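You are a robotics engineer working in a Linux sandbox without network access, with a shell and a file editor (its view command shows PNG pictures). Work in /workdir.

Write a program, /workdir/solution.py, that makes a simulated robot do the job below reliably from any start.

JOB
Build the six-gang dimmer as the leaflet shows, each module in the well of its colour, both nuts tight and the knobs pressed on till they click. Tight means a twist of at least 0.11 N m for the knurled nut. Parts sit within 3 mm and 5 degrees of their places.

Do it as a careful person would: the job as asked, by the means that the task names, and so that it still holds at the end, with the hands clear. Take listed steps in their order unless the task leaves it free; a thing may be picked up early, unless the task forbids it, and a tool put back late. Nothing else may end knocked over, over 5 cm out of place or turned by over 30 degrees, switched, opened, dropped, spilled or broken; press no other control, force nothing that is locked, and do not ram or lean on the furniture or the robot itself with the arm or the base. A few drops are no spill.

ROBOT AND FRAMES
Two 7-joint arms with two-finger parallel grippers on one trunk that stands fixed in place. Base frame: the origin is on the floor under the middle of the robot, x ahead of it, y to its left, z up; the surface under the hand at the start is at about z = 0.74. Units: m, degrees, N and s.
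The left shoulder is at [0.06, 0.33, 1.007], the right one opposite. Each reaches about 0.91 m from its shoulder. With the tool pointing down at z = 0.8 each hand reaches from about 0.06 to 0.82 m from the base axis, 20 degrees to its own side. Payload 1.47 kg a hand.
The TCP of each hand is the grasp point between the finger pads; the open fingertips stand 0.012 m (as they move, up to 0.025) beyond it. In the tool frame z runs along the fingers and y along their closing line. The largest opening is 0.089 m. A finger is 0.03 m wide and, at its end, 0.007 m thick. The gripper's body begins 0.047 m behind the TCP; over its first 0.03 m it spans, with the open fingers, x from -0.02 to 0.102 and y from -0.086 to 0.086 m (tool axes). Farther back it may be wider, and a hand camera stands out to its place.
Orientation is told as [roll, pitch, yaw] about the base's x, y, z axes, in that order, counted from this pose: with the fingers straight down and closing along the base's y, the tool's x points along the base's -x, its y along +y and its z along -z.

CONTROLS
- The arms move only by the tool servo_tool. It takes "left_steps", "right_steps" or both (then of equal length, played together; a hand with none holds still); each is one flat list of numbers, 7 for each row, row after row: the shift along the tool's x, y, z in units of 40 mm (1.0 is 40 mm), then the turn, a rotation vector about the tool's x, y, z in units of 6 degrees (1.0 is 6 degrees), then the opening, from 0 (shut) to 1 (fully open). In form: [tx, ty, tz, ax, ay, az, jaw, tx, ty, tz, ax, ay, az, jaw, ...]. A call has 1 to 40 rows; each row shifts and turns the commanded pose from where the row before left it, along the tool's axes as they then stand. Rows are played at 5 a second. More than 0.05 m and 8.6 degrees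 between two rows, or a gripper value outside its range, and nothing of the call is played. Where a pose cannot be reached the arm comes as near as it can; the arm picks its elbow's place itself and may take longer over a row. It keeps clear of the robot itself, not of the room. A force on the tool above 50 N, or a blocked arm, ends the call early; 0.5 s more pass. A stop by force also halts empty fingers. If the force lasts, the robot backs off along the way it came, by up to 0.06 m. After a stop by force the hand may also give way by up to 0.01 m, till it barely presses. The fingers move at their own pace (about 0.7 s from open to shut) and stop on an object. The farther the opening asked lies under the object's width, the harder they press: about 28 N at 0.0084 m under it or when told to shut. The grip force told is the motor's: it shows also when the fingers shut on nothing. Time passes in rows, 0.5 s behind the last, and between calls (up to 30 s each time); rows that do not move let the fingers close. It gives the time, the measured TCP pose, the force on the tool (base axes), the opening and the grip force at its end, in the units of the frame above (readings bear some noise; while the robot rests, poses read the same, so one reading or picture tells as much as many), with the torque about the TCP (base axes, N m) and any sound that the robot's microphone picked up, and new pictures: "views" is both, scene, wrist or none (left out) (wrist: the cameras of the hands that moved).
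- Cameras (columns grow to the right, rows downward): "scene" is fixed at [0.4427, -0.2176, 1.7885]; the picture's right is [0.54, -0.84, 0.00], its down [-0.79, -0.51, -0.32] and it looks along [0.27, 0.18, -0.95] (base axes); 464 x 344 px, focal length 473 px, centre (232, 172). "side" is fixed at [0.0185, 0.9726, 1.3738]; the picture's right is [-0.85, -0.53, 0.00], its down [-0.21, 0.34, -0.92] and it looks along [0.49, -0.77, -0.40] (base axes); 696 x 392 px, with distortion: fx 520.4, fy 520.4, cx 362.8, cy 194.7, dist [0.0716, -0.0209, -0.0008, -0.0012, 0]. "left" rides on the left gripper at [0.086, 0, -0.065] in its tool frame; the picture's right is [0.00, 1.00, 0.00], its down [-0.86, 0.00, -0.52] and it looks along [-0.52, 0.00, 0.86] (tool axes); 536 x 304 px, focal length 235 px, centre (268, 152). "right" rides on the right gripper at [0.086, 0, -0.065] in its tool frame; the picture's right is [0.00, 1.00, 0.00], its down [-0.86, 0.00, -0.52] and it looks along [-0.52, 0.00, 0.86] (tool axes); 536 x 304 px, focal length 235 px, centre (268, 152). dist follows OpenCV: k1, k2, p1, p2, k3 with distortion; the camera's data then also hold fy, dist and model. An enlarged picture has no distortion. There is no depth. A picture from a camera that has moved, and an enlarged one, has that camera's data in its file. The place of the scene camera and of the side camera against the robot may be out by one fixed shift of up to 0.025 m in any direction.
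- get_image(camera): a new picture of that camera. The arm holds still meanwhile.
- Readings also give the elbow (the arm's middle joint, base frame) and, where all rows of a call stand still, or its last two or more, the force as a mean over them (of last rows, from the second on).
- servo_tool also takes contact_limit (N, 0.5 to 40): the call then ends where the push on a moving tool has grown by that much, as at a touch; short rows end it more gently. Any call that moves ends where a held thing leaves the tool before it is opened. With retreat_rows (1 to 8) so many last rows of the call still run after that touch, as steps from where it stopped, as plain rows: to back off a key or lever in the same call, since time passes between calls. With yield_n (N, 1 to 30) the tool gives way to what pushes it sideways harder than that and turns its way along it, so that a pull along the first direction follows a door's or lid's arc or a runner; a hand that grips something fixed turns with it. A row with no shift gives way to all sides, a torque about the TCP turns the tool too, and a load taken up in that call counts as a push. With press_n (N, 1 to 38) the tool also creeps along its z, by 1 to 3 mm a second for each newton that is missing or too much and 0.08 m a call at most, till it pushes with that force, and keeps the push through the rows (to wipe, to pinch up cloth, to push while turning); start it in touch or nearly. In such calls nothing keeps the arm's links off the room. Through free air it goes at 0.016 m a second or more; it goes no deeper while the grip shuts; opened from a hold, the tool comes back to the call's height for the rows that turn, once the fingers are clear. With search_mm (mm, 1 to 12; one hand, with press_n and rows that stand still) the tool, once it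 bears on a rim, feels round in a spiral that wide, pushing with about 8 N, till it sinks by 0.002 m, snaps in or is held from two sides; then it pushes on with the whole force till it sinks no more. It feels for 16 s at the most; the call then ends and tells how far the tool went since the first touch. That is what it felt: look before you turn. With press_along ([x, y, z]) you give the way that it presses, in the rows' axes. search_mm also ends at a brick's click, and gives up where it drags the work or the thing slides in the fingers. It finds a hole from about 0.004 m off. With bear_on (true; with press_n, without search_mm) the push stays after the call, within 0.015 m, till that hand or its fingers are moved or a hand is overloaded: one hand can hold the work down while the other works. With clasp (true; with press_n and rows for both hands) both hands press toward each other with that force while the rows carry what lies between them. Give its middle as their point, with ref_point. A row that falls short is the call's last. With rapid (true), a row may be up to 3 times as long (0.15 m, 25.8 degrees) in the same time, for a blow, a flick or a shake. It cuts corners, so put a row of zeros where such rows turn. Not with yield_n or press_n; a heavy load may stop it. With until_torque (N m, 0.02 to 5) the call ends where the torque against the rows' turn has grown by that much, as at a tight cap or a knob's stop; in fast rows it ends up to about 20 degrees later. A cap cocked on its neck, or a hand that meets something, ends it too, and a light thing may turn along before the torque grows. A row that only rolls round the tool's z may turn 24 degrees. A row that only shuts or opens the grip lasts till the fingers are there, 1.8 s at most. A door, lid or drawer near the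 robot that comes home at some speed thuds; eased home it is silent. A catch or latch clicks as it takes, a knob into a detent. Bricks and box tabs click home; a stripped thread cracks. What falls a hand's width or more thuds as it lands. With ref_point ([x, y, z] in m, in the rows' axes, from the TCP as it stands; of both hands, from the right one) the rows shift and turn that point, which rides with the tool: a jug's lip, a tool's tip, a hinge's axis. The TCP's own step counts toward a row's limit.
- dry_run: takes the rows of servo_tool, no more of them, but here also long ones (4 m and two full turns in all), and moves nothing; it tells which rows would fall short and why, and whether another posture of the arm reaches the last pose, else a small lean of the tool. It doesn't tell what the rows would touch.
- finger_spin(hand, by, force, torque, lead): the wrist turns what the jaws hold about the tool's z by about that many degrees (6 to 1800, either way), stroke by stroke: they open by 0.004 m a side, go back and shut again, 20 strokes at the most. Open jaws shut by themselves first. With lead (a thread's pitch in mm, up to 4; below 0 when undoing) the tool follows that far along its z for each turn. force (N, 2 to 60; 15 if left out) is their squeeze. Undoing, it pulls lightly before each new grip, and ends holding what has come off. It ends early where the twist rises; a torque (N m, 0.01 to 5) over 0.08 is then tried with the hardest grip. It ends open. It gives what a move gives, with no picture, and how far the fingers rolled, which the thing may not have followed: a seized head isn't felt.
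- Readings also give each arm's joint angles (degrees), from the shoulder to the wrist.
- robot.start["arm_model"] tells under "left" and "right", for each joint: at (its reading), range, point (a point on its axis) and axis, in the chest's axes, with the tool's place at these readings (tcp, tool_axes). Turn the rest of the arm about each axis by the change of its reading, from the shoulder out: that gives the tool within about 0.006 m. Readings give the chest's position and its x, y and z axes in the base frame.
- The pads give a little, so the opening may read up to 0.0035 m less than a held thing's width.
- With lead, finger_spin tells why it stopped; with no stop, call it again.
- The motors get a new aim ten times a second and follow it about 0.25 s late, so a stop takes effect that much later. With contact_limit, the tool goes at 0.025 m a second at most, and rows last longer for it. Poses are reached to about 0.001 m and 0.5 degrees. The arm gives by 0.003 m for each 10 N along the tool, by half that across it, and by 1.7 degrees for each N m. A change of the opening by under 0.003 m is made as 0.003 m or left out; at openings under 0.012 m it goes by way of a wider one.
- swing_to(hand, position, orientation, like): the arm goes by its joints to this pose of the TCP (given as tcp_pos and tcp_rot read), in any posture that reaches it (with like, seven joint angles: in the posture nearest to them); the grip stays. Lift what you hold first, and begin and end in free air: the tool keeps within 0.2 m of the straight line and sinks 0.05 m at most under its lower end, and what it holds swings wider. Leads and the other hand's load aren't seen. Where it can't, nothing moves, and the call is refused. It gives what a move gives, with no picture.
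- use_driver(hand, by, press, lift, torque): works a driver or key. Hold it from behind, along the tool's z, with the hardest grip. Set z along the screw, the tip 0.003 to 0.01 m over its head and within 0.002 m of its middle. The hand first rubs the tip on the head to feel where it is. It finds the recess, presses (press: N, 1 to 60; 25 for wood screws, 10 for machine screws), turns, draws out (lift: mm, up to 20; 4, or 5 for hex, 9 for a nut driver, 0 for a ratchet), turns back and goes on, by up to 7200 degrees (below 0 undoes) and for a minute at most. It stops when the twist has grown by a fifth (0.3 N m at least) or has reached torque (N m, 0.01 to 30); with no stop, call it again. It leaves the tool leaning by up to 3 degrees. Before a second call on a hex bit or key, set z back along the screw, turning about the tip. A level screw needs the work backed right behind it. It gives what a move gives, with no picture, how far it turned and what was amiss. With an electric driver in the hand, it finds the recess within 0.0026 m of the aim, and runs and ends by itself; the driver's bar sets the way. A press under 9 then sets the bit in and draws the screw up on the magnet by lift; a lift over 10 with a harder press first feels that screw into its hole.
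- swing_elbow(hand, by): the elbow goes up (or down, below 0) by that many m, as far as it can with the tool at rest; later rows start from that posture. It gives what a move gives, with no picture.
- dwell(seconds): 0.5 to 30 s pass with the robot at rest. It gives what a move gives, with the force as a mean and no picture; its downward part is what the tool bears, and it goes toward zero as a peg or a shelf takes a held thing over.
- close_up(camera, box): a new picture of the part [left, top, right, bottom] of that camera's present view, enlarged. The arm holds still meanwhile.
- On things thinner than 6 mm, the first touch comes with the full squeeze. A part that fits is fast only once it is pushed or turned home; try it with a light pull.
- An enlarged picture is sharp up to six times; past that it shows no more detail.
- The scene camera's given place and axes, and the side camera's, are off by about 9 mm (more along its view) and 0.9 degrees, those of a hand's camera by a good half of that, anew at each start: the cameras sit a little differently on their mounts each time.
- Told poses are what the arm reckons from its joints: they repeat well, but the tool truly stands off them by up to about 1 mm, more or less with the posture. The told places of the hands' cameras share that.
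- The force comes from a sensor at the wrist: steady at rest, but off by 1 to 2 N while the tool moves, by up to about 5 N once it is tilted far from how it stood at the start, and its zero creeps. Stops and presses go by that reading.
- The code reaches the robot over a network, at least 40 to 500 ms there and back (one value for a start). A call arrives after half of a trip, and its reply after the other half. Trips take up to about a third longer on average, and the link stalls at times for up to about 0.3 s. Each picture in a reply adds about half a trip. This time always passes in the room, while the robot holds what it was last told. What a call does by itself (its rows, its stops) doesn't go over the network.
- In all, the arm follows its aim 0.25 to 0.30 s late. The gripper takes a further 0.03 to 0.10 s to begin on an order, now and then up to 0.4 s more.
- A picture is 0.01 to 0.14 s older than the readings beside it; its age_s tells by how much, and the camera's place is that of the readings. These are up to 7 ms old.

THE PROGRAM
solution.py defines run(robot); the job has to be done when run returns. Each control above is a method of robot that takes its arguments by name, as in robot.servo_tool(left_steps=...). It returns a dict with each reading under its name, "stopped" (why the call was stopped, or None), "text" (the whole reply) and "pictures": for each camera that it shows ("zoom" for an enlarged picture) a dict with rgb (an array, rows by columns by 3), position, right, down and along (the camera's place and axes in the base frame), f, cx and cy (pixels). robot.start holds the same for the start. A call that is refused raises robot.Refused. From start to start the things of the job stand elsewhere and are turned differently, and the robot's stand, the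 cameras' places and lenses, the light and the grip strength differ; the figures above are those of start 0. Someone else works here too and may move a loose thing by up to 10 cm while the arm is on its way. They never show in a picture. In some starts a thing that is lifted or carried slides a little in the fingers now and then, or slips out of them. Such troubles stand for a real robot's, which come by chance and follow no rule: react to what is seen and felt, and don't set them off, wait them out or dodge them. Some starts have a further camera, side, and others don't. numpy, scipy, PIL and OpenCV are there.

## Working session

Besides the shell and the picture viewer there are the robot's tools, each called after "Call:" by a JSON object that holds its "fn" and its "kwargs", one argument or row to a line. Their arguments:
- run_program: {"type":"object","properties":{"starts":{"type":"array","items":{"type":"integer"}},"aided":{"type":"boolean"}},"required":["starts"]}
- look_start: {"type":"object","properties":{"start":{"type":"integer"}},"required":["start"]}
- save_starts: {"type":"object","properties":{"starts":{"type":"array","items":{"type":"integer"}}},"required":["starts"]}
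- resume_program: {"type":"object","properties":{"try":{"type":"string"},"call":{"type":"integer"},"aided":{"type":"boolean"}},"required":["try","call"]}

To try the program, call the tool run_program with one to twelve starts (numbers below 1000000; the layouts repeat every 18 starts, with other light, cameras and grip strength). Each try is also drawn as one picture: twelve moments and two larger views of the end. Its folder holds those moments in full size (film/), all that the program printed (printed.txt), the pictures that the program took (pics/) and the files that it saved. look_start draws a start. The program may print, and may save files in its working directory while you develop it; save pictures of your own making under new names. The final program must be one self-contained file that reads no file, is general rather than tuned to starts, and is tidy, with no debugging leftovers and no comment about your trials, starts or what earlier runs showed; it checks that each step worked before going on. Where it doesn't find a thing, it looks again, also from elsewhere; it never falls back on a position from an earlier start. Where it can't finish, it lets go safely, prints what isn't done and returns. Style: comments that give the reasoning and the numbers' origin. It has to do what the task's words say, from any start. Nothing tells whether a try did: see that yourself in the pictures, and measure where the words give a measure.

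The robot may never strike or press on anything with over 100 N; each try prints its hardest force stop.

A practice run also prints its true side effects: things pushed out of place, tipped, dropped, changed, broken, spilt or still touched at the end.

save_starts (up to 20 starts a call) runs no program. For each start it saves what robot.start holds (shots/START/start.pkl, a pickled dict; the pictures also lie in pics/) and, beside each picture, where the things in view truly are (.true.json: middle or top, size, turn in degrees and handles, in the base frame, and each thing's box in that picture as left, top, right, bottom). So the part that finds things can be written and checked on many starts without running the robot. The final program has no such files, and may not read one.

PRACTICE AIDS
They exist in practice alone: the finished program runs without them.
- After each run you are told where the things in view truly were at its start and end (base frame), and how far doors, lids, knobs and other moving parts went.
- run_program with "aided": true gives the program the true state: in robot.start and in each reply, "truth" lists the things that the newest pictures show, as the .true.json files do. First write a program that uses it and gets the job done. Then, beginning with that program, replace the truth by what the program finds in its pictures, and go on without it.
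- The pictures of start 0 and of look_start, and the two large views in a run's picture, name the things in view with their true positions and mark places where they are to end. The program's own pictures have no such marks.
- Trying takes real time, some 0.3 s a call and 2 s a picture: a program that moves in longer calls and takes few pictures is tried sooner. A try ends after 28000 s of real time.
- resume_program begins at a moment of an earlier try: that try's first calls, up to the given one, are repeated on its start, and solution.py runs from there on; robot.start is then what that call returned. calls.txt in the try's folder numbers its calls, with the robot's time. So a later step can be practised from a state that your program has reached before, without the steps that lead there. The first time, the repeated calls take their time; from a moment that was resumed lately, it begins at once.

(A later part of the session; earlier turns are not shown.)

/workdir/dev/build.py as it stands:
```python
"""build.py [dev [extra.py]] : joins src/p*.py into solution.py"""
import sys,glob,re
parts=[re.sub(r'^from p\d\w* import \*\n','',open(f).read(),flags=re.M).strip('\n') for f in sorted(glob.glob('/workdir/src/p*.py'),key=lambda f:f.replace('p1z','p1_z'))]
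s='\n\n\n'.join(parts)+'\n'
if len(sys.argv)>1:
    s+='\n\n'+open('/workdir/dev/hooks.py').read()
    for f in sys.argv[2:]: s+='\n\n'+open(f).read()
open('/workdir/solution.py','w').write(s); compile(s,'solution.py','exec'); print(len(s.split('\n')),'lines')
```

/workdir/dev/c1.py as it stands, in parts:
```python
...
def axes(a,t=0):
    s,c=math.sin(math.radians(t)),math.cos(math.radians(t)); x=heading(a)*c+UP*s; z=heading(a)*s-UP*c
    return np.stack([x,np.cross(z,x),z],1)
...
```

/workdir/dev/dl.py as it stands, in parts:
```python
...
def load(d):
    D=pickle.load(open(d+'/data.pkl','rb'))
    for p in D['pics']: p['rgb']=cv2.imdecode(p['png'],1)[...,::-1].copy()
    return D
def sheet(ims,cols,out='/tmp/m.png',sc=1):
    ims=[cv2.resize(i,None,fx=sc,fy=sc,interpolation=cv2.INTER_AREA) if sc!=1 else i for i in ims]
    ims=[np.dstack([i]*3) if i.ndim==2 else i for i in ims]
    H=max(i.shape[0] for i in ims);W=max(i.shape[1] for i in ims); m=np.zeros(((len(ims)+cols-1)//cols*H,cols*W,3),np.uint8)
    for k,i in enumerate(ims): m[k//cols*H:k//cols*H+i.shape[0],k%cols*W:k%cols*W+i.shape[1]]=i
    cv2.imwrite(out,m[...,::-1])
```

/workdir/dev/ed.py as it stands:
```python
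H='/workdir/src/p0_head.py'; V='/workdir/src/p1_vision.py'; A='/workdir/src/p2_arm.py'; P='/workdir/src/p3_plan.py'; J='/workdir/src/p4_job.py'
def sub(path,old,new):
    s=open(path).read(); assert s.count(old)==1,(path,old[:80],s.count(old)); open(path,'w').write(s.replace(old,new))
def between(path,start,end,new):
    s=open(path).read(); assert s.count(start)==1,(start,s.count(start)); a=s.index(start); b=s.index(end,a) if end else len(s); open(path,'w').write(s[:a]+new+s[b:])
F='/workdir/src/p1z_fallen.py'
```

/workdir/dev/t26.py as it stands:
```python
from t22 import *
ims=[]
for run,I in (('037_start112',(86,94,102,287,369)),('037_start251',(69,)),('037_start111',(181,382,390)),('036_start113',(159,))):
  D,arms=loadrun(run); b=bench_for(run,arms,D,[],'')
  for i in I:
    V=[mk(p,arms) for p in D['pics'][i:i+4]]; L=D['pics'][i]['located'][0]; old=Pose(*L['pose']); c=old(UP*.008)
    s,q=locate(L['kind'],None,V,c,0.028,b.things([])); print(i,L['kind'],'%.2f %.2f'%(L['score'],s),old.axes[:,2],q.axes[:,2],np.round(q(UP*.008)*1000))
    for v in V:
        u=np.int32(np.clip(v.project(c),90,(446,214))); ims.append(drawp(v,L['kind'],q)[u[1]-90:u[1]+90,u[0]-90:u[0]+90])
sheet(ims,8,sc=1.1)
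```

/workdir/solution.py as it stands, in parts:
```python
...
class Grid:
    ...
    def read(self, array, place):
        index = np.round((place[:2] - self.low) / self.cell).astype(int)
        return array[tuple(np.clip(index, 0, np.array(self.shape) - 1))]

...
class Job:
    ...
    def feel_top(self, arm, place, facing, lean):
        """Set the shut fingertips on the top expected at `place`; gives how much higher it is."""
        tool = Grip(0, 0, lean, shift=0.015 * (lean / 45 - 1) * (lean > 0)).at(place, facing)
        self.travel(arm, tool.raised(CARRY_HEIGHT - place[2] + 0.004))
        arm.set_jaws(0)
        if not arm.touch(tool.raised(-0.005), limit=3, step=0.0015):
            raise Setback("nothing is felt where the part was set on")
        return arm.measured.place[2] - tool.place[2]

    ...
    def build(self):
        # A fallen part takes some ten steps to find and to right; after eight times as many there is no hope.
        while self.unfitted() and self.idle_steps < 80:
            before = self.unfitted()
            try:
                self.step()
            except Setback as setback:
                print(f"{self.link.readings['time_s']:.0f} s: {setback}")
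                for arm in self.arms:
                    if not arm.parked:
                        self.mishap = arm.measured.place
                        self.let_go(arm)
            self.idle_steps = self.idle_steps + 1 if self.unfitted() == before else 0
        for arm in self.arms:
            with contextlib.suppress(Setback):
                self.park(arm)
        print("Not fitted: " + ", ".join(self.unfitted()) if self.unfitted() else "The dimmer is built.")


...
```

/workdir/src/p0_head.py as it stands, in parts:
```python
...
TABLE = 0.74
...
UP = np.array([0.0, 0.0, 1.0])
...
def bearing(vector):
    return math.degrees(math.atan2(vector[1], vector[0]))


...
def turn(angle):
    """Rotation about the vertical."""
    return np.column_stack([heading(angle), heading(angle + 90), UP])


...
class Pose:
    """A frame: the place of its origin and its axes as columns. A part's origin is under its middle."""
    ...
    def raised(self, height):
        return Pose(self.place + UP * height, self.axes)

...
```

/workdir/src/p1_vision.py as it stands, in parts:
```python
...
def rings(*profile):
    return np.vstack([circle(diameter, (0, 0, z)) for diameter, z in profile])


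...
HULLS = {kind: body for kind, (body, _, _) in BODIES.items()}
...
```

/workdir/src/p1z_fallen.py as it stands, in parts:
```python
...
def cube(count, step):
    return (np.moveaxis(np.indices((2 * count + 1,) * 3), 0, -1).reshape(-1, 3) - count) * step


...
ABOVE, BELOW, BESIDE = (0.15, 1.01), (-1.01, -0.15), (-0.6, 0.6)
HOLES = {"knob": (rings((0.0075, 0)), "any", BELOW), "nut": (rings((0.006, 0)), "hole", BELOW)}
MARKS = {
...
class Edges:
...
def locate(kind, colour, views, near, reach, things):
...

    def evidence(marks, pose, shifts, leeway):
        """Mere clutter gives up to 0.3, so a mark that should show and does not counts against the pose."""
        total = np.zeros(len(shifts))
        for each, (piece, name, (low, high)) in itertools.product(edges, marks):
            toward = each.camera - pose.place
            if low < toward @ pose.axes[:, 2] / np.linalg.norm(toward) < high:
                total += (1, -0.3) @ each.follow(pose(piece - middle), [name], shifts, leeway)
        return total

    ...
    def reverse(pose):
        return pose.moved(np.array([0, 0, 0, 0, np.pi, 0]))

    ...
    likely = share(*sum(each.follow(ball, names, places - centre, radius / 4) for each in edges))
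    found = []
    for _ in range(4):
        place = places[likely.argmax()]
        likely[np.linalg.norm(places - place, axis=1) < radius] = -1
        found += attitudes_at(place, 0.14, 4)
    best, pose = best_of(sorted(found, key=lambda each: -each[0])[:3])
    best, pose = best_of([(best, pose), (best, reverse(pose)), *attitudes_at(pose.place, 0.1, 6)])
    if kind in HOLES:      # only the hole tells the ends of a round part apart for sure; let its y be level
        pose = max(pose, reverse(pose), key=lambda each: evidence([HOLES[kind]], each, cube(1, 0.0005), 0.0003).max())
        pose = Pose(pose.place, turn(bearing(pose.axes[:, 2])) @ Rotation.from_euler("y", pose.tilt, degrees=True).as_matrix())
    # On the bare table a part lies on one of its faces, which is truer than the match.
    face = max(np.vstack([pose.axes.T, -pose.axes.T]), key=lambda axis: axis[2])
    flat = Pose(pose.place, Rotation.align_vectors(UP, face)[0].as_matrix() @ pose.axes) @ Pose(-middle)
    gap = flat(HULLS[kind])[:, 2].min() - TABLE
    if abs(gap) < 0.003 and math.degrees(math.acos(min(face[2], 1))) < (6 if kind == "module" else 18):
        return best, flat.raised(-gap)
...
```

View /tmp/m.png

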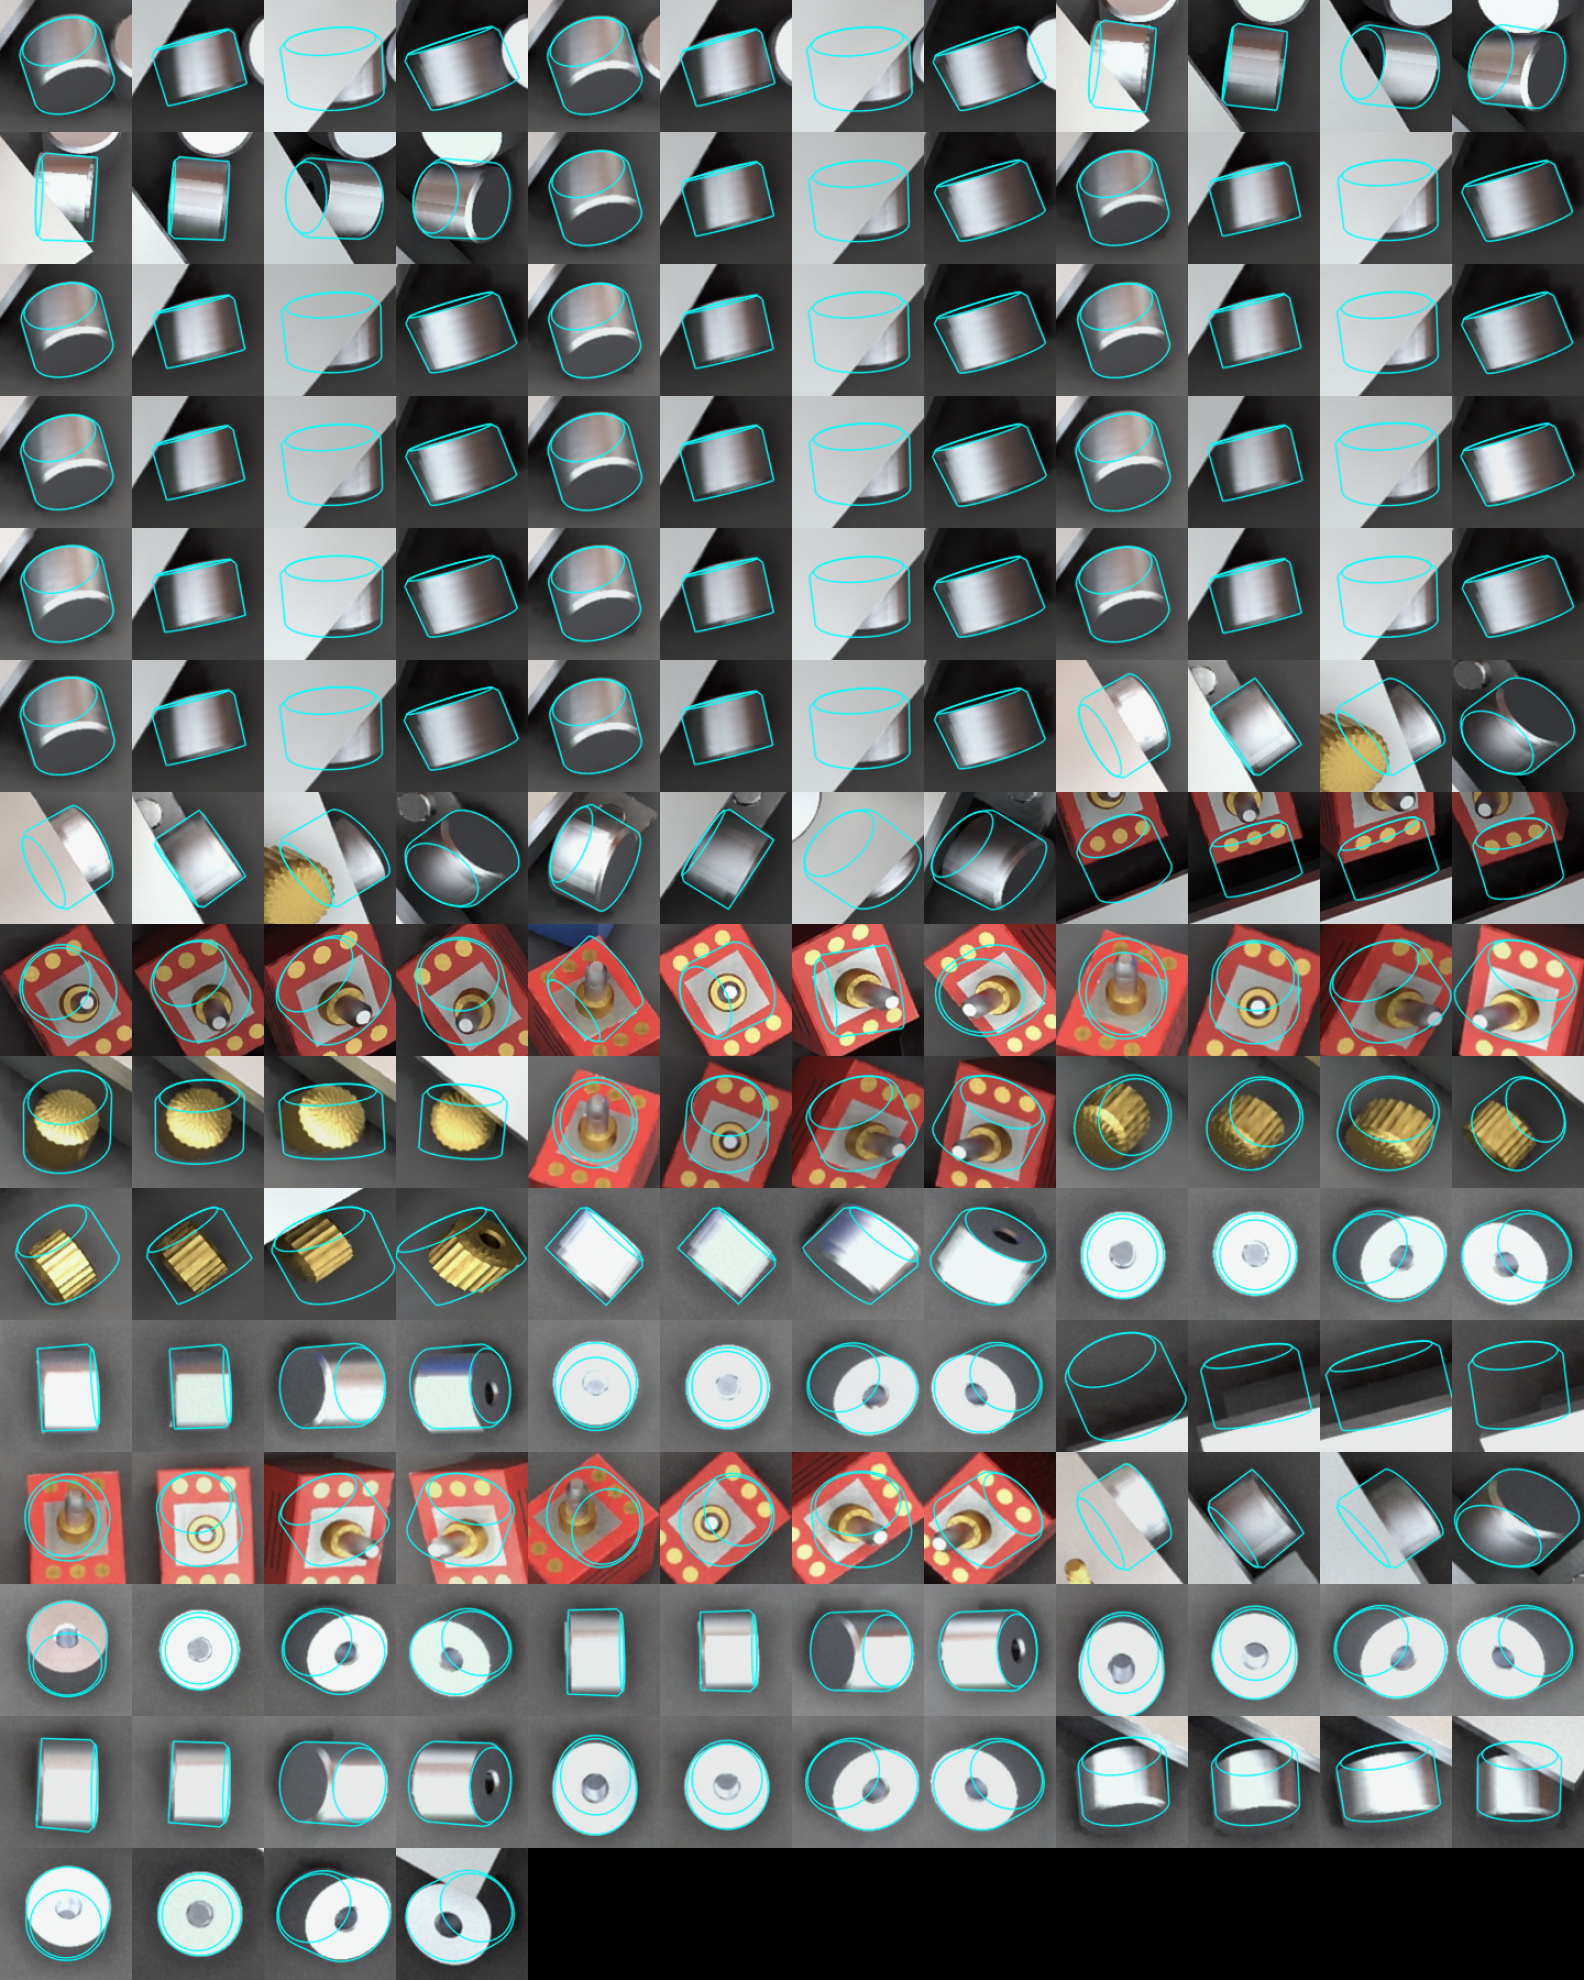

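```bash
cd /workdir/dev; cat > e12.py <<'E'
from ed import *
sub(F,'''HOLES = {"knob": (rings((0.0075, 0)), "any", BELOW), "nut": (rings((0.006, 0)), "hole", BELOW)}''',
'''HOLES = {"knob": (rings((0.007, 0)), "hole", BELOW), "nut": (rings((0.006, 0)), "hole", BELOW)}''')
sub(F,'''    def evidence(marks, pose, shifts, leeway):
        """Mere clutter gives up to 0.3, so a mark that should show and does not counts against the pose."""''',
'''    def evidence(marks, pose, shifts, leeway, clutter=0.3):
        """A mark that should show, and gains less than mere clutter gives, counts against the pose."""''')
sub(F,"total += (1, -0.3) @","total += (1, -clutter) @")
between(F,'''    if kind in HOLES:      # only the hole''',None,'''    if kind in HOLES:      # a round part looks the same however it has rolled, so let its y be level
        pose = Pose(pose.place, turn(bearing(pose.axes[:, 2])) @ Rotation.from_euler("y", pose.tilt, degrees=True).as_matrix())
    # On the bare table a part lies on one of its faces, which is truer than the match.
    face = max(np.vstack([pose.axes.T, -pose.axes.T]), key=lambda axis: axis[2])
    flat = Pose(pose.place, Rotation.align_vectors(UP, face)[0].as_matrix() @ pose.axes)
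    gap = flat(HULLS[kind] - middle)[:, 2].min() - TABLE
    if abs(gap) < 0.003 and math.degrees(math.acos(min(face[2], 1))) < (6 if kind == "module" else 18):
        pose = flat.raised(-gap)
    if kind in HOLES:      # only the hole tells its ends apart for sure; seen from the side, the rim passes for half a hole
        clutter = 0.5 - 0.25 * abs(pose.axes[2, 2])
        pose = max(pose, reverse(pose), key=lambda each: evidence([HOLES[kind]], each, cube(2, 0.0006), 0.0003, clutter).max())
    return best, pose @ Pose(-middle)
''')
E
python e12.py; time python t26.py; (python t25.py 035 036 037 > /tmp/t25.txt 2>&1 &)
```

```text
86 knob 0.67 0.65 [ 1.   -0.06  0.  ] [-1.    0.02 -0.  ] [419. -35. 752.]
94 knob 0.74 0.67 [ 0.69 -0.72  0.  ] [-0.66  0.76  0.  ] [406. -42. 752.]
102 knob 0.76 0.73 [ 1.   -0.03 -0.  ] [ 1.   -0.06  0.  ] [393. -42. 752.]
287 knob 0.70 0.66 [-1.   -0.01  0.  ] [-1.  0. -0.] [526.  66. 752.]
369 knob 0.66 0.63 [ 0.85  0.53 -0.  ] [-0.83 -0.56 -0.  ] [524. -43. 752.]
69 knob 0.72 0.48 [ 0.06 -0.99  0.08] [-0.02 -1.   -0.  ] [613.  18. 752.]
181 nut 0.44 0.86 [-0.16 -0.84  0.51] [-0.99 -0.13 -0.  ] [525.  96. 749.]
382 nut 0.35 0.81 [-0.02  1.   -0.  ] [-1.    0.02 -0.  ] [514.  61. 749.]
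390 nut 0.37 0.81 [ 0.99  0.11 -0.  ] [-0.14  0.99 -0.  ] [526.  66. 749.]
159 nut 0.44 0.84 [0.97 0.25 0.  ] [ 0.98  0.19 -0.  ] [578. 205. 749.]
real	1m16.810s
user	1m15.428s
sys	0m2.426s
```

View /tmp/m.png

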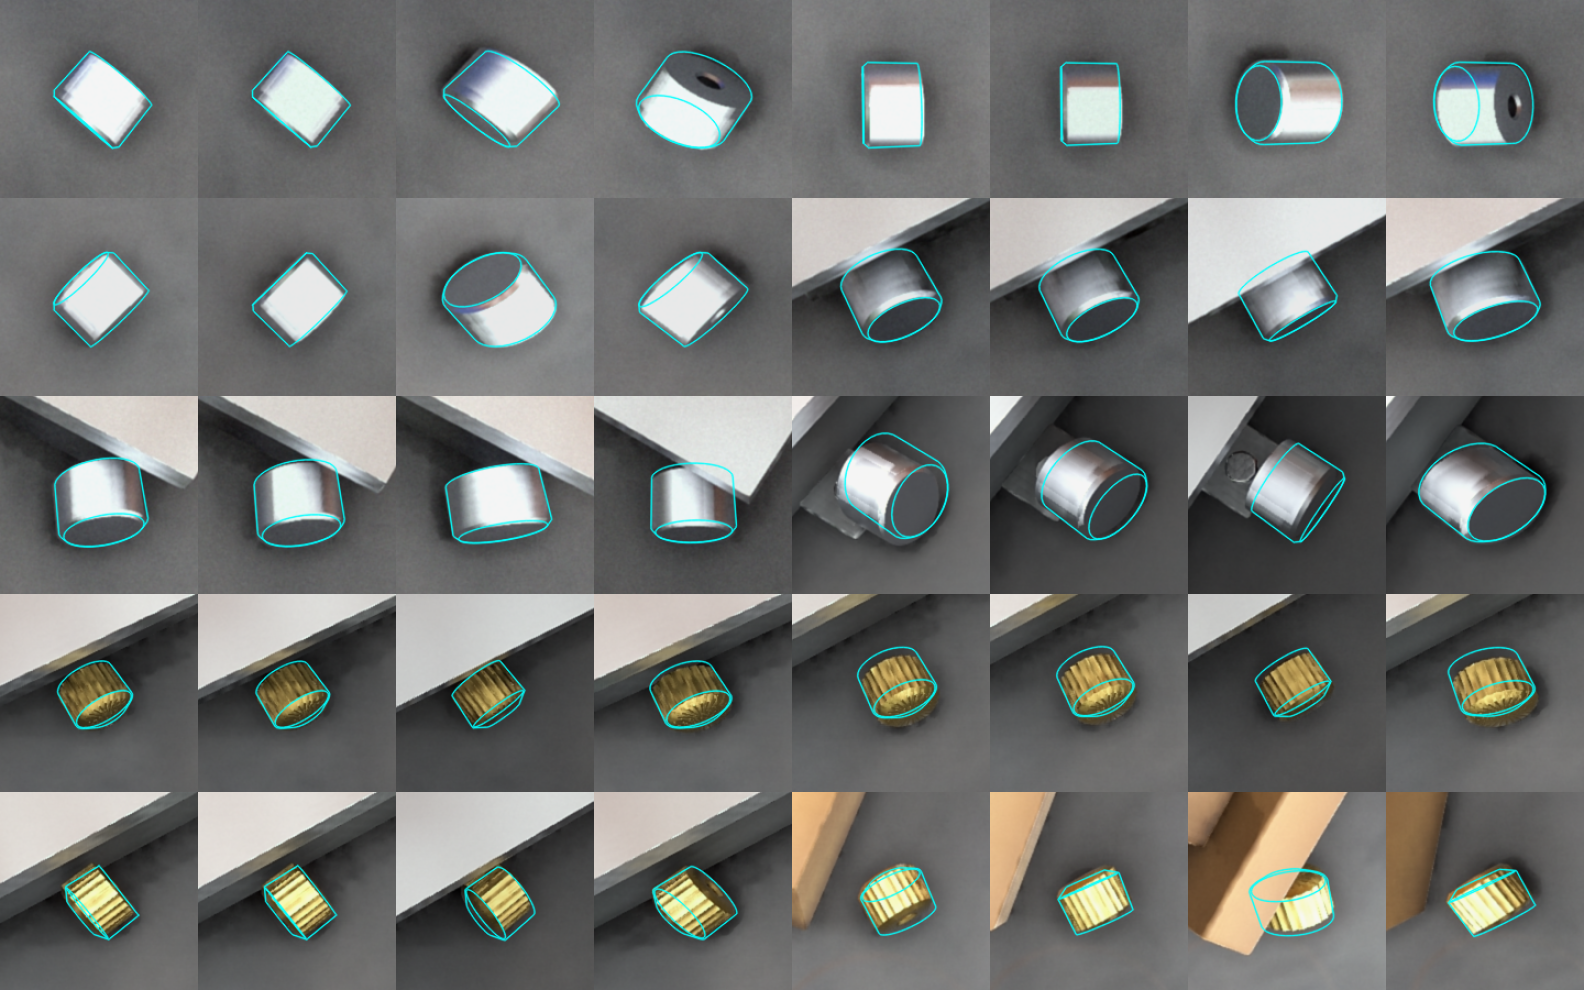

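```bash
cd /workdir/dev; cat > e13.py <<'E'
from ed import *
sub(J,"nothing is felt where the part was set on","nothing is felt where the part should be")
sub(J,'''            except Setback as setback:
                print(''','''            except (Setback, ValueError, cv2.error) as setback:      # a picture that shows nothing can also upset the arithmetic
                print(''')
E
python e13.py; python build.py; python - <<'E'
import ast,re,collections
s=open('/workdir/solution.py').read(); t=ast.parse(s)
names=collections.Counter(re.findall(r'[A-Za-z_]\w*',re.sub(r'#.*|"""(.|\n)*?"""','',s)))
defs=set()
for n in ast.walk(t):
    if isinstance(n,(ast.FunctionDef,ast.ClassDef)): defs.add(n.name)
    if isinstance(n,ast.Name) and isinstance(n.ctx,ast.Store): defs.add(n.id)
    if isinstance(n,ast.Attribute) and isinstance(n.ctx,ast.Store): defs.add(n.attr)
    if isinstance(n,ast.arg): defs.add(n.arg)
print([d for d in defs if names[d]<2])
# unused locals
for f in ast.walk(t):
    if isinstance(f,ast.FunctionDef):
        st={n.id for n in ast.walk(f) if isinstance(n,ast.Name) and isinstance(n.ctx,ast.Store)}|{a.arg for a in f.args.args}
        ld={n.id for n in ast.walk(f) if isinstance(n,ast.Name) and isinstance(n.ctx,ast.Load)}
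        if st-ld-{'_','self'}: print(f.name,st-ld-{'_','self'})
print(max(map(len,s.split('\n'))), sum(len(l)>130 for l in s.split('\n')))
E
cat hooks.py; cat x2.py; cat sab.py sab2.py | head -150
```

```text
1866 lines
['__call__', '__matmul__', 'run']
147 12
# ---- development hooks
import pickle, traceback, functools, time
LOG, PICS, STACK, STATE = [], [], [], {}
def _r(v, n=1, k=1000): return np.round(np.asarray(v, float) * k, n).tolist()
def log(*a):
    LOG.append('%6.1f %s %s' % (STATE['link'].readings['time_s'] if 'link' in STATE else 0, '/'.join(STACK[-2:]), ' '.join(str(x) for x in a)))
def _trace(cls, name):
    f = getattr(cls, name)
    @functools.wraps(f)
    def g(*a, **k):
        STACK.append(name)
        try: return f(*a, **k)
        except Setback as e:
            if not getattr(e, 'seen', 0): log('SETBACK', e); e.seen = 1
            raise
        finally: STACK.pop()
    setattr(cls, name, g)
for _n, _f in list(vars(Job).items()):
    if callable(_f) and _n not in ('__init__', 'build', 'step', 'stage', 'unfitted', 'open_slots', 'fit_next', 'finish'): _trace(Job, _n)
_call = Link.call
def call(self, control, **k):
    STATE['link'] = self
    r = _call(self, control, **k)
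    if r.get('truth'): STATE['truth'] = r['truth']
    if 'time_s' in r and control != 'get_image':
        h = k.get('hand') or ('left' if 'left_steps' in k else 'right')
        extra = [l[:230] for l in r['text'].split('\n') if not l.startswith(('time_s', 'left_', 'right_', 'chest', 'truth')) and 'joints allow' not in l]
        o = {a: b for a, b in k.items() if not a.endswith('steps') and a not in ('hand', 'like', 'position', 'orientation', 'press_along')}
        log('#%d' % STATE.get('n', 0), h[0], control[:5], len(k.get(h + '_steps', ())) // 7, o or '', _r(r[h + '_tcp_pos']), r[h + '_tcp_rot'], 'F', r[h + '_force'], 'w', _r(r[h + '_grip_width']), [round(q) for q in r[h + '_joint angles']], extra or '')
    STATE['n'] = STATE.get('n', 0) + 1
    return r
Link.call = call
_vinit = View.__init__
def vinit(self, arm, picture):
    _vinit(self, arm, picture); self.index = len(PICS)
    d = {k: v for k, v in picture.items() if k != 'rgb'}
    d.update(png=cv2.imencode('.png', np.asarray(picture['rgb'])[..., ::-1])[1], tag='/'.join(STACK), hand=arm.name, tcp=(arm.measured.place, arm.measured.axes), width=arm.width,
             truth=STATE.get('truth'), held=arm.held and (arm.held.place, arm.held.axes), time=arm.link.readings['time_s'], fits=[])
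    PICS.append(d)
    if hasattr(arm, 'camera'): d['slip'] = (arm.measured @ arm.camera).change_to(self.told)
View.__init__ = vinit
_fit = fit
def fit(kind, view, start, spread, reach=0.003):
    p, q = _fit(kind, view, start, spread, reach); d = start.inverse() @ p
    PICS[view.index]['fits'].append(dict(kind=kind, start=(start.place, start.axes), pose=(p.place, p.axes), q=q))
    log('FIT', view.index, kind, 'q %.2f' % q, _r(p.place), 'yaw %.1f' % p.yaw, 'd', _r(d.place), _r(np.degrees(rotation_vector(d.axes)), 1, 1)); return p, q
_solve = solve_mount
def solve_mount(s, box):
    m, b, e = _solve(s, box); log('MOUNT', _r(m[:3]), _r(np.degrees(m[3:]), 2, 1), 'box', _r(b.place), '%.2f' % b.yaw, 'rms', _r(e, 2), len(s)); return m, b, e
_best = Bench.best
def best(self, plans, margin=0.002):
    t = time.process_time(); p = _best(self, plans, margin)
    if STACK[-1:] != ['inspect']: log('PARTS', [(q.kind[0] + (q.colour or ' ')[0].strip() + '?' * (not q.sure), *_r(q.place[:2], 0)) for q in self.parts])
    if p: log('PLAN', p.arm.name, p.part and (p.part.kind, p.part.colour, _r(p.part.middle), round(p.part.pose.tilt)), 'lean %.0f>%d' % (np.degrees(np.arcsin(p.tool.axes[2, 0])), p.lean), 'w', p.grip.width, round(p.grip.opening, 3), 'facing %.0f cost %.1f' % (p.arm.facing(p.tool), p.cost), 'clear', _r(self.clearance(p.tool(p.grip.points), p.part)), p.slot and _r(p.slot.foot[:2]), p.landing, 'cpu %.1f' % (time.process_time() - t))
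    else: log('PLAN none')
    return p
Bench.best = best
_locate = locate
def locate(kind, colour, views, near, reach, things):
    s, p = _locate(kind, colour, views, near, reach, things)
    if p is None: return s, p
    PICS[views[0].index].setdefault('located', []).append(dict(kind=kind, colour=colour, score=s, pose=(p.place, p.axes), n=len(views), near=near, reach=reach, things=[(k, q.place, q.axes) for k, q in things]))
    log('LOCATE', views[0].index, kind, colour, '%.2f' % s, _r(p(UP * BODIES[kind][1])), 'tilt %.0f' % p.tilt, 'near', _r(near, 0), reach); return s, p
_recount = Bench.recount
def recount(self, views):
    _recount(self, views); log('RECOUNT', views[0].index, self.missing(), [(q.kind[0] + (q.colour or ' ')[0].strip(), *_r(q.place[:2], 0)) for q in self.parts if not q.sure])
Bench.recount = recount
_park = Job.park
def park(self, arm):
    if self.link.readings['time_s'] > STATE.get('limit', 3000) and not STATE.get('over'): STATE['over'] = 1; raise TimeoutError
    return _park(self, arm)
Job.park = park
def main(job): job.build()
def run(robot):
    job = None
    try:
        job = Job(robot); main(job)
    except Exception: print(traceback.format_exc()[-1500:])
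    finally:
        open('log.txt', 'w').write('\n'.join(LOG) + '\n')
        arms = {a.name: dict(mount=a.mount, camera=(a.camera.place, a.camera.axes), box=a.box and (a.box.place, a.box.axes)) for a in job.arms} if job else {}
        pickle.dump(dict(pics=PICS, arms=arms, truth=robot.start.get('truth')), open('data.pkl', 'wb'))
        print('t=%.0f cpu=%.0f pics=%d' % (STATE['link'].readings['time_s'], time.process_time(), len(PICS)))
# plants parts under the fitted plate's edge
RNG=np.random.default_rng(); STATE['limit']=9000
def plant(job,part,lying):
    b=job.bench; box=b.fixtures['box']
    plans=[p for a in job.arms for p in fetching_plans(a,part,[]) if p.lean==(55 if lying else 0)]
    plan=b.best(plans)
    if not plan: return False
    job.inspect(plan); plan=b.best(p for p in fetching_plans(plan.arm,part,[]) if p.lean==(55 if lying else 0))
    if not plan: return False
    job.take(plan); arm=plan.arm
    for k in range(4000):
        way=heading(box.yaw+90*RNG.integers(4)); t=RNG.uniform(-0.07,0.07); r=RNG.uniform(0.1,0.112)
        spot=box.place+way*r+np.cross(UP,way)*t
        axes=tool_axes(RNG.uniform(0,360),-30 if lying else 0)
        tool=Pose(spot-axes@arm.held(UP*BODIES[arm.load][1]),axes); tool=tool.raised(TABLE-arm.lowest(tool))
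        push=[Grip(0,0).at(np.append(spot[:2],TABLE+0.007)+way*d,f) for f in (bearing(way),bearing(-way)) for d in (0.035,)]
        push=min(push,key=arm.effort)
        if arm.effort(tool)<2 and arm.effort(push)<2.5 and arm.stretch(tool)>0.3 and b.clearance(tool(plan.grip.points))>0.003 and distances(np.array([spot,spot+way*0.03]),[(q.kind,q.pose) for q in b.parts]).min()>0.025: break
    else: job.set_down(plan,arm); return False
    job.travel(arm,tool.raised(0.076)); arm.touch(tool.raised(0.008),step=0.004) or arm.touch(tool.raised(-0.004),limit=3)
    job.release(arm,0.012); arm.opening=0
    job.travel(arm,push.raised(0.06)); arm.set_jaws(0); arm.touch(push,step=0.004)
    goal=RNG.uniform(0.093,0.102) if part.kind=='knob' else RNG.uniform(0.089,0.1)
    arm.touch(Pose(push.place-way*(r+0.035-goal-0.015),push.axes),limit=3,step=0.002)
    arm.move(Pose(arm.aim.place+way*0.004,arm.aim.axes)); job.rise(arm)
    log('PLANTED',part.kind,lying,_r(spot-way*(r-goal+0.012)),'t %.0f goal %.0f'%(t*1e3,goal*1e3))
    job.mishap=spot+RNG.normal(0,0.04,3); job.in_doubt=True
    return True
def guarded(job,f):
    try: return f()
    except Setback as s:
        print('%.0f'%job.link.readings['time_s'],s)
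        for arm in job.arms:
            if not arm.parked: job.mishap=arm.measured.place; job.let_go(arm)
def main(job):
    b=job.bench; job.learn_bench()
    for s in b.slots: s.done=s.kind!='knob'
    while not job.plate_fitted: guarded(job,job.step)
    job.check_slots=lambda slots:None
    class Ready(Exception): pass
    def fit_next(kind):
        near=[p for p in b.standing() if p.kind!='module' and b.overhang(p)[1]>-0.012]
        if near: job.fetch(near,[])
        elif b.missing(): job.in_doubt=True
        else: raise Ready
    job.fit_next=fit_next
    while job.link.readings['time_s']<2600:
        kind='knob' if RNG.random()<0.7 else 'nut'
        parts=[p for p in b.standing() if p.kind==kind]; RNG.shuffle(parts); lying=RNG.random()<0.65
        if not any(guarded(job,lambda:plant(job,p,lying)) for p in parts[:1]): 
            if not job.in_doubt: continue
        t0=job.link.readings['time_s']
        for n in range(40):
            job.idle_steps=n
            try: guarded(job,job.step)
            except Ready: print('ok',kind,lying,n,'%.0f-%.0f'%(t0,job.link.readings['time_s'])); break
        else: print('LOST',kind,lying,t0); break
    for a in job.arms: job.park(a)
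# ---- saboteur: lets go of the held part at a chosen moment of the carry
RNG = np.random.default_rng()
SAB = dict(at=None, t0=0)
_play = Arm.play
def play(self, poses, **options):
    if self.held and SAB['at'] is not None and len(poses) > 1 and 'press_n' not in options:
        n = SAB['at'](self, poses)
        if n is not None:
            SAB['at'] = None; rows = []
            for k, (before, after) in enumerate(list(zip(poses, poses[1:]))[:n + 3]):
                step = before.inverse() @ after
                rows.append([*step.place / 0.04, *np.degrees(rotation_vector(step.axes)) / 6, (self.opening if k < n else self.width + 0.004) / FULL_OPENING])
            for first in range(0, len(rows), 40):
                self.link.call('servo_tool', **{self.name + '_steps': np.ravel(rows[first:first + 40]).tolist()}, **options)
            self.link.call('servo_tool', **{self.name + '_steps': [0] * 6 + [self.opening / FULL_OPENING]})
            self.doubt_aim(); log('SABOTAGE', _r(self.measured.place)); SAB['dropped'] = self.measured((0, 0, 0.02))
            raise Setback('the part slipped out of the fingers (sabotage)')
    return _play(self, poses, **options)
Arm.play = play
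def after(seconds):
    st = {}
    def at(arm, poses):
        now = arm.link.readings['time_s']; left = seconds - (now - st.setdefault('t0', now))
        return max(0, int(left / 0.2)) if left < 0.2 * (len(poses) - 1) + 0.3 else None
    return at
def near_box(radius, z=9):
    def at(arm, poses):
        ks = [k for k, p in enumerate(poses[1:]) if apart((p @ arm.held).place, arm.box.place) < radius and (p @ arm.held).place[2] < z]
        return ks[0] if ks else None
    return at
STATE['limit']=4200
DROPS=[0]
def arm_sab(T):
    SAB['at']=None
    if DROPS[0]<MAXDROPS and RNG.random()<PDROP:
        SAB['at']=after(RNG.uniform(0.5,T)); DROPS[0]+=1
MAXDROPS,PDROP=6,0.3
_take=Job.take
def take(self,plan):
    SAB['at']=None; _take(self,plan); arm_sab({'module':10,'nut':14,'knob':9}[plan.part.kind])
Job.take=take
_cp=Job.carry_plate
def cp(self,*a):
    arm_sab(11); _cp(self,*a)
Job.carry_plate=cp
_rel=Job.release
def rel(self,*a,**k):
    if SAB['at']: SAB['at']=None; DROPS[0]-=1
    return _rel(self,*a,**k)
Job.release=rel
_tn=Job.tighten_nut
def tn(self,*a,**k):
    if SAB['at']: SAB['at']=None; DROPS[0]-=1
    return _tn(self,*a,**k)
Job.tighten_nut=tn
```

```bash
for i in $(seq 57); do pgrep -f t25.py >/dev/null || break; sleep 10; done; cat /tmp/t25.txt
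```

```text
(no output)
```

```bash
for i in $(seq 57); do pgrep -f "python t25" >/dev/null || break; sleep 10; done; cat /tmp/t25.txt; ps aux | grep t25 | head
```

```text
agent    16377  0.0  0.0   4320  2648 ?        S    07:34   0:00 grep t25
```

```bash
for i in $(seq 57); do ps aux | grep -q "[t]25.py 035" || break; sleep 10; done; cat /tmp/t25.txt
```

```text
module 44 same 44 t 11.2 old [0.4  0.49 0.73] new [0.38 0.4  0.69]
knob 176 same 93 t 5.8 old [0.41 0.48 0.68] new [0.22 0.25 0.76]
nut 45 same 43 t 6.9 old [0.5  0.54 0.7 ] new [0.48 0.8  0.91]
036_start111 78 knob 0.73>0.76 d 0.3 ang 180 [653. 181. 748.] [  0. 180.]
036_start111 82 nut 0.60>0.48 d 13.0 ang 159 [655. 173. 762.] [176.  25.]
036_start111 309 knob 0.59>0.96 d 25.3 ang 90 [556. -22. 752.] [90.  0.]
036_start111 343 knob 0.62>0.94 d 24.9 ang 90 [556. -23. 752.] [90.  0.]
036_start111 382 knob 0.52>0.86 d 10.3 ang 65 [575. -39. 758.] [65.  0.]
036_start111 398 knob 0.61>0.88 d 25.4 ang 90 [557. -22. 752.] [90.  0.]
036_start111 433 knob 0.52>0.86 d 9.7 ang 59 [573. -39. 758.] [59.  0.]
036_start111 437 knob 0.64>0.89 d 25.2 ang 90 [557. -22. 752.] [90.  0.]
036_start111 473 knob 0.63>0.70 d 0.2 ang 180 [556. -23. 752.] [90. 90.]
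036_start111 492 knob 0.57>0.68 d 0.2 ang 179 [556. -23. 752.] [90. 90.]
036_start111 530 knob 0.60>0.69 d 0.4 ang 179 [556. -23. 752.] [90. 90.]
036_start111 549 knob 0.57>0.68 d 0.4 ang 179 [556. -23. 752.] [90. 90.]
036_start111 587 knob 0.61>0.69 d 0.0 ang 179 [556. -23. 752.] [90. 90.]
036_start111 644 knob 0.60>0.69 d 0.2 ang 180 [556. -23. 752.] [90. 90.]
036_start111 663 knob 0.60>0.69 d 0.2 ang 179 [556. -23. 752.] [90. 90.]
036_start111 682 knob 0.57>0.67 d 0.1 ang 179 [556. -23. 752.] [90. 90.]
036_start111 701 knob 0.58>0.68 d 0.4 ang 178 [556. -23. 752.] [90. 90.]
036_start111 720 knob 0.58>0.67 d 0.3 ang 180 [556. -23. 752.] [90. 90.]
036_start111 758 knob 0.60>0.69 d 0.2 ang 179 [556. -23. 752.] [90. 90.]
036_start111 777 knob 0.58>0.69 d 0.4 ang 180 [556. -23. 752.] [90. 90.]
036_start111 815 knob 0.60>0.69 d 0.3 ang 179 [556. -22. 752.] [90. 90.]
036_start112 137 knob 0.53>0.93 d 8.1 ang 37 [530. 133. 756.] [37.  0.]
036_start112 199 knob 0.52>0.88 d 13.2 ang 1 [500. 160. 761.] [1. 0.]
036_start112 270 knob 0.41>0.27 d 27.1 ang 11 [597. 325. 768.] [100.  90.]
036_start112 300 knob 0.43>0.32 d 45.1 ang 117 [610. 107. 759.] [132.  88.]
036_start112 387 knob 0.43>0.29 d 46.9 ang 91 [605. 107. 752.] [90. 86.]
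036_start251 181 nut 0.61>0.97 d 2.0 ang 1 [556. -46. 749.] [90. 90.]
036_start251 425 knob 0.41>0.26 d 24.9 ang 175 [602. 317. 752.] [90. 95.]
036_start251 499 knob 0.47>0.90 d 9.8 ang 59 [598. -18. 758.] [59.  0.]
036_start251 559 knob 0.53>0.58 d 0.0 ang 177 [590.  32. 752.] [90. 90.]
036_start251 591 knob 0.54>0.60 d 0.4 ang 178 [590.  32. 752.] [90. 90.]
036_start251 603 knob 0.46>0.97 d 11.8 ang 66 [663. 213. 760.] [66.  0.]
036_start251 637 knob 0.52>0.46 d 0.2 ang 179 [590.  34. 752.] [90. 90.]
036_start251 657 knob 0.47>0.95 d 11.2 ang 63 [664. 213. 759.] [63.  0.]
036_start251 691 knob 0.41>0.29 d 8.0 ang 8 [618. 313. 752.] [90. 98.]
036_start251 711 knob 0.47>0.97 d 10.8 ang 63 [664. 213. 759.] [63.  0.]
036_start251 757 knob 0.47>0.96 d 11.3 ang 65 [663. 213. 759.] [65.  0.]
036_start251 815 knob 0.43>0.24 d 21.4 ang 24 [615. 307. 771.] [99. 75.]
036_start251 899 knob 0.42>0.23 d 19.7 ang 24 [615. 308. 766.] [99. 75.]
036_start251 963 knob 0.51>0.40 d 4.9 ang 90 [590.  35. 752.] [90.  0.]
036_start270 386 knob 0.42>0.61 d 20.7 ang 80 [672.  91. 768.] [80.  0.]
037_start111 48 knob 0.47>0.83 d 9.3 ang 50 [570. 190. 757.] [50.  0.]
037_start111 271 knob 0.74>0.57 d 15.8 ang 166 [703.  79. 771.] [126.  40.]
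037_start111 275 knob 0.59>0.54 d 19.4 ang 101 [729.  79. 770.] [159.  59.]
037_start111 279 knob 0.52>0.47 d 15.4 ang 39 [727.  68. 773.] [128.  90.]
037_start111 295 knob 0.56>0.45 d 10.0 ang 110 [728.  71. 767.] [150.  78.]
037_start111 314 knob 0.52>0.50 d 7.5 ang 153 [525.  59. 752.] [90. 69.]
037_start111 318 knob 0.58>0.45 d 13.2 ang 114 [729.  71. 768.] [143.  74.]
037_start111 338 knob 0.56>0.47 d 11.5 ang 93 [520.  60. 742.] [123.  90.]
037_start111 398 knob 0.49>0.38 d 7.6 ang 10 [507.  61. 756.] [96. 90.]
037_start111 402 knob 0.49>0.42 d 2.0 ang 6 [518. -80. 752.] [90. 90.]
037_start111 406 knob 0.41>0.33 d 5.7 ang 90 [519. -81. 752.] [90.  0.]
037_start111 434 knob 0.43>0.78 d 11.0 ang 66 [460. -21. 759.] [66.  0.]
037_start111 442 knob 0.48>0.86 d 9.7 ang 56 [651. 181. 758.] [56.  0.]
037_start112 86 knob 0.67>0.65 d 0.4 ang 177 [418. -35. 752.] [90. 90.]
037_start112 94 knob 0.74>0.68 d 1.2 ang 176 [407. -42. 752.] [90. 90.]
037_start112 112 knob 0.48>0.48 d 47.0 ang 132 [704.  87. 779.] [132.   0.]
037_start112 201 knob 0.58>0.46 d 17.0 ang 85 [735. -37. 768.] [145.  90.]
037_start112 220 knob 0.53>0.44 d 18.5 ang 90 [731. -39. 768.] [151.  90.]
037_start112 232 knob 0.41>0.24 d 32.0 ang 154 [611. 106. 744.] [105.  49.]
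037_start112 236 knob 0.61>0.64 d 0.4 ang 178 [636. -68. 752.] [90. 90.]
037_start112 295 knob 0.75>0.74 d 0.7 ang 178 [477. 213. 752.] [90. 90.]
037_start112 303 knob 0.80>0.77 d 0.5 ang 179 [458. 194. 752.] [90. 90.]
037_start112 338 knob 0.44>0.26 d 16.5 ang 177 [587. 105. 744.] [140.  42.]
037_start112 369 knob 0.66>0.63 d 2.9 ang 179 [526. -42. 752.] [90. 90.]
037_start251 69 knob 0.72>0.49 d 5.1 ang 6 [611.  21. 748.] [85. 90.]
037_start251 96 knob 0.59>0.29 d 14.6 ang 91 [612.  36. 744.] [61. 93.]
037_start251 100 knob 0.66>0.23 d 26.0 ang 3 [610.  39. 744.] [57. 54.]
037_start251 104 knob 0.66>0.24 d 26.0 ang 18 [610.  38. 744.] [72. 54.]
037_start251 108 knob 0.64>0.26 d 25.9 ang 31 [610.  38. 744.] [85. 54.]
037_start251 112 knob 0.66>0.22 d 25.2 ang 19 [610.  38. 744.] [73. 55.]
037_start251 116 knob 0.65>0.24 d 26.3 ang 151 [610.  38. 745.] [ 83. 126.]
037_start251 120 knob 0.67>0.23 d 26.2 ang 175 [610.  38. 744.] [ 57. 126.]
037_start251 124 knob 0.65>0.23 d 26.5 ang 30 [610.  38. 744.] [84. 54.]
037_start251 128 knob 0.66>0.25 d 26.0 ang 3 [610.  38. 745.] [57. 54.]
037_start251 132 knob 0.66>0.23 d 25.8 ang 30 [610.  38. 744.] [83. 54.]
037_start251 136 knob 0.67>0.24 d 26.8 ang 7 [610.  39. 744.] [60. 54.]
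037_start251 140 knob 0.65>0.23 d 26.5 ang 12 [610.  39. 744.] [66. 54.]
037_start251 144 knob 0.64>0.23 d 26.6 ang 29 [610.  38. 744.] [84. 55.]
037_start251 148 knob 0.69>0.23 d 28.1 ang 5 [610.  40. 742.] [59. 54.]
037_start251 152 knob 0.67>0.25 d 27.0 ang 12 [611.  40. 743.] [66. 54.]
037_start251 156 knob 0.64>0.23 d 26.2 ang 31 [610.  38. 745.] [85. 54.]
037_start251 160 knob 0.64>0.23 d 25.1 ang 19 [610.  38. 744.] [73. 54.]
037_start251 164 knob 0.64>0.23 d 26.3 ang 6 [610.  39. 744.] [58. 55.]
037_start251 168 knob 0.65>0.23 d 26.4 ang 19 [610.  38. 744.] [74. 54.]
```

```bash
cd /workdir/dev; python - <<'E'
from t22 import *
import pickle
R=pickle.load(open('/tmp/R.pkl','rb'))
ims=[]
for r in R:
    if (r['run'],r['i']) in (('036_start111',78),('036_start111',82),('036_start251',963),('036_start251',637),('036_start270',386),('037_start112',112)): ims+=r['ims']
sheet(ims,8,sc=0.85)
E
```

```text
(no output)
```

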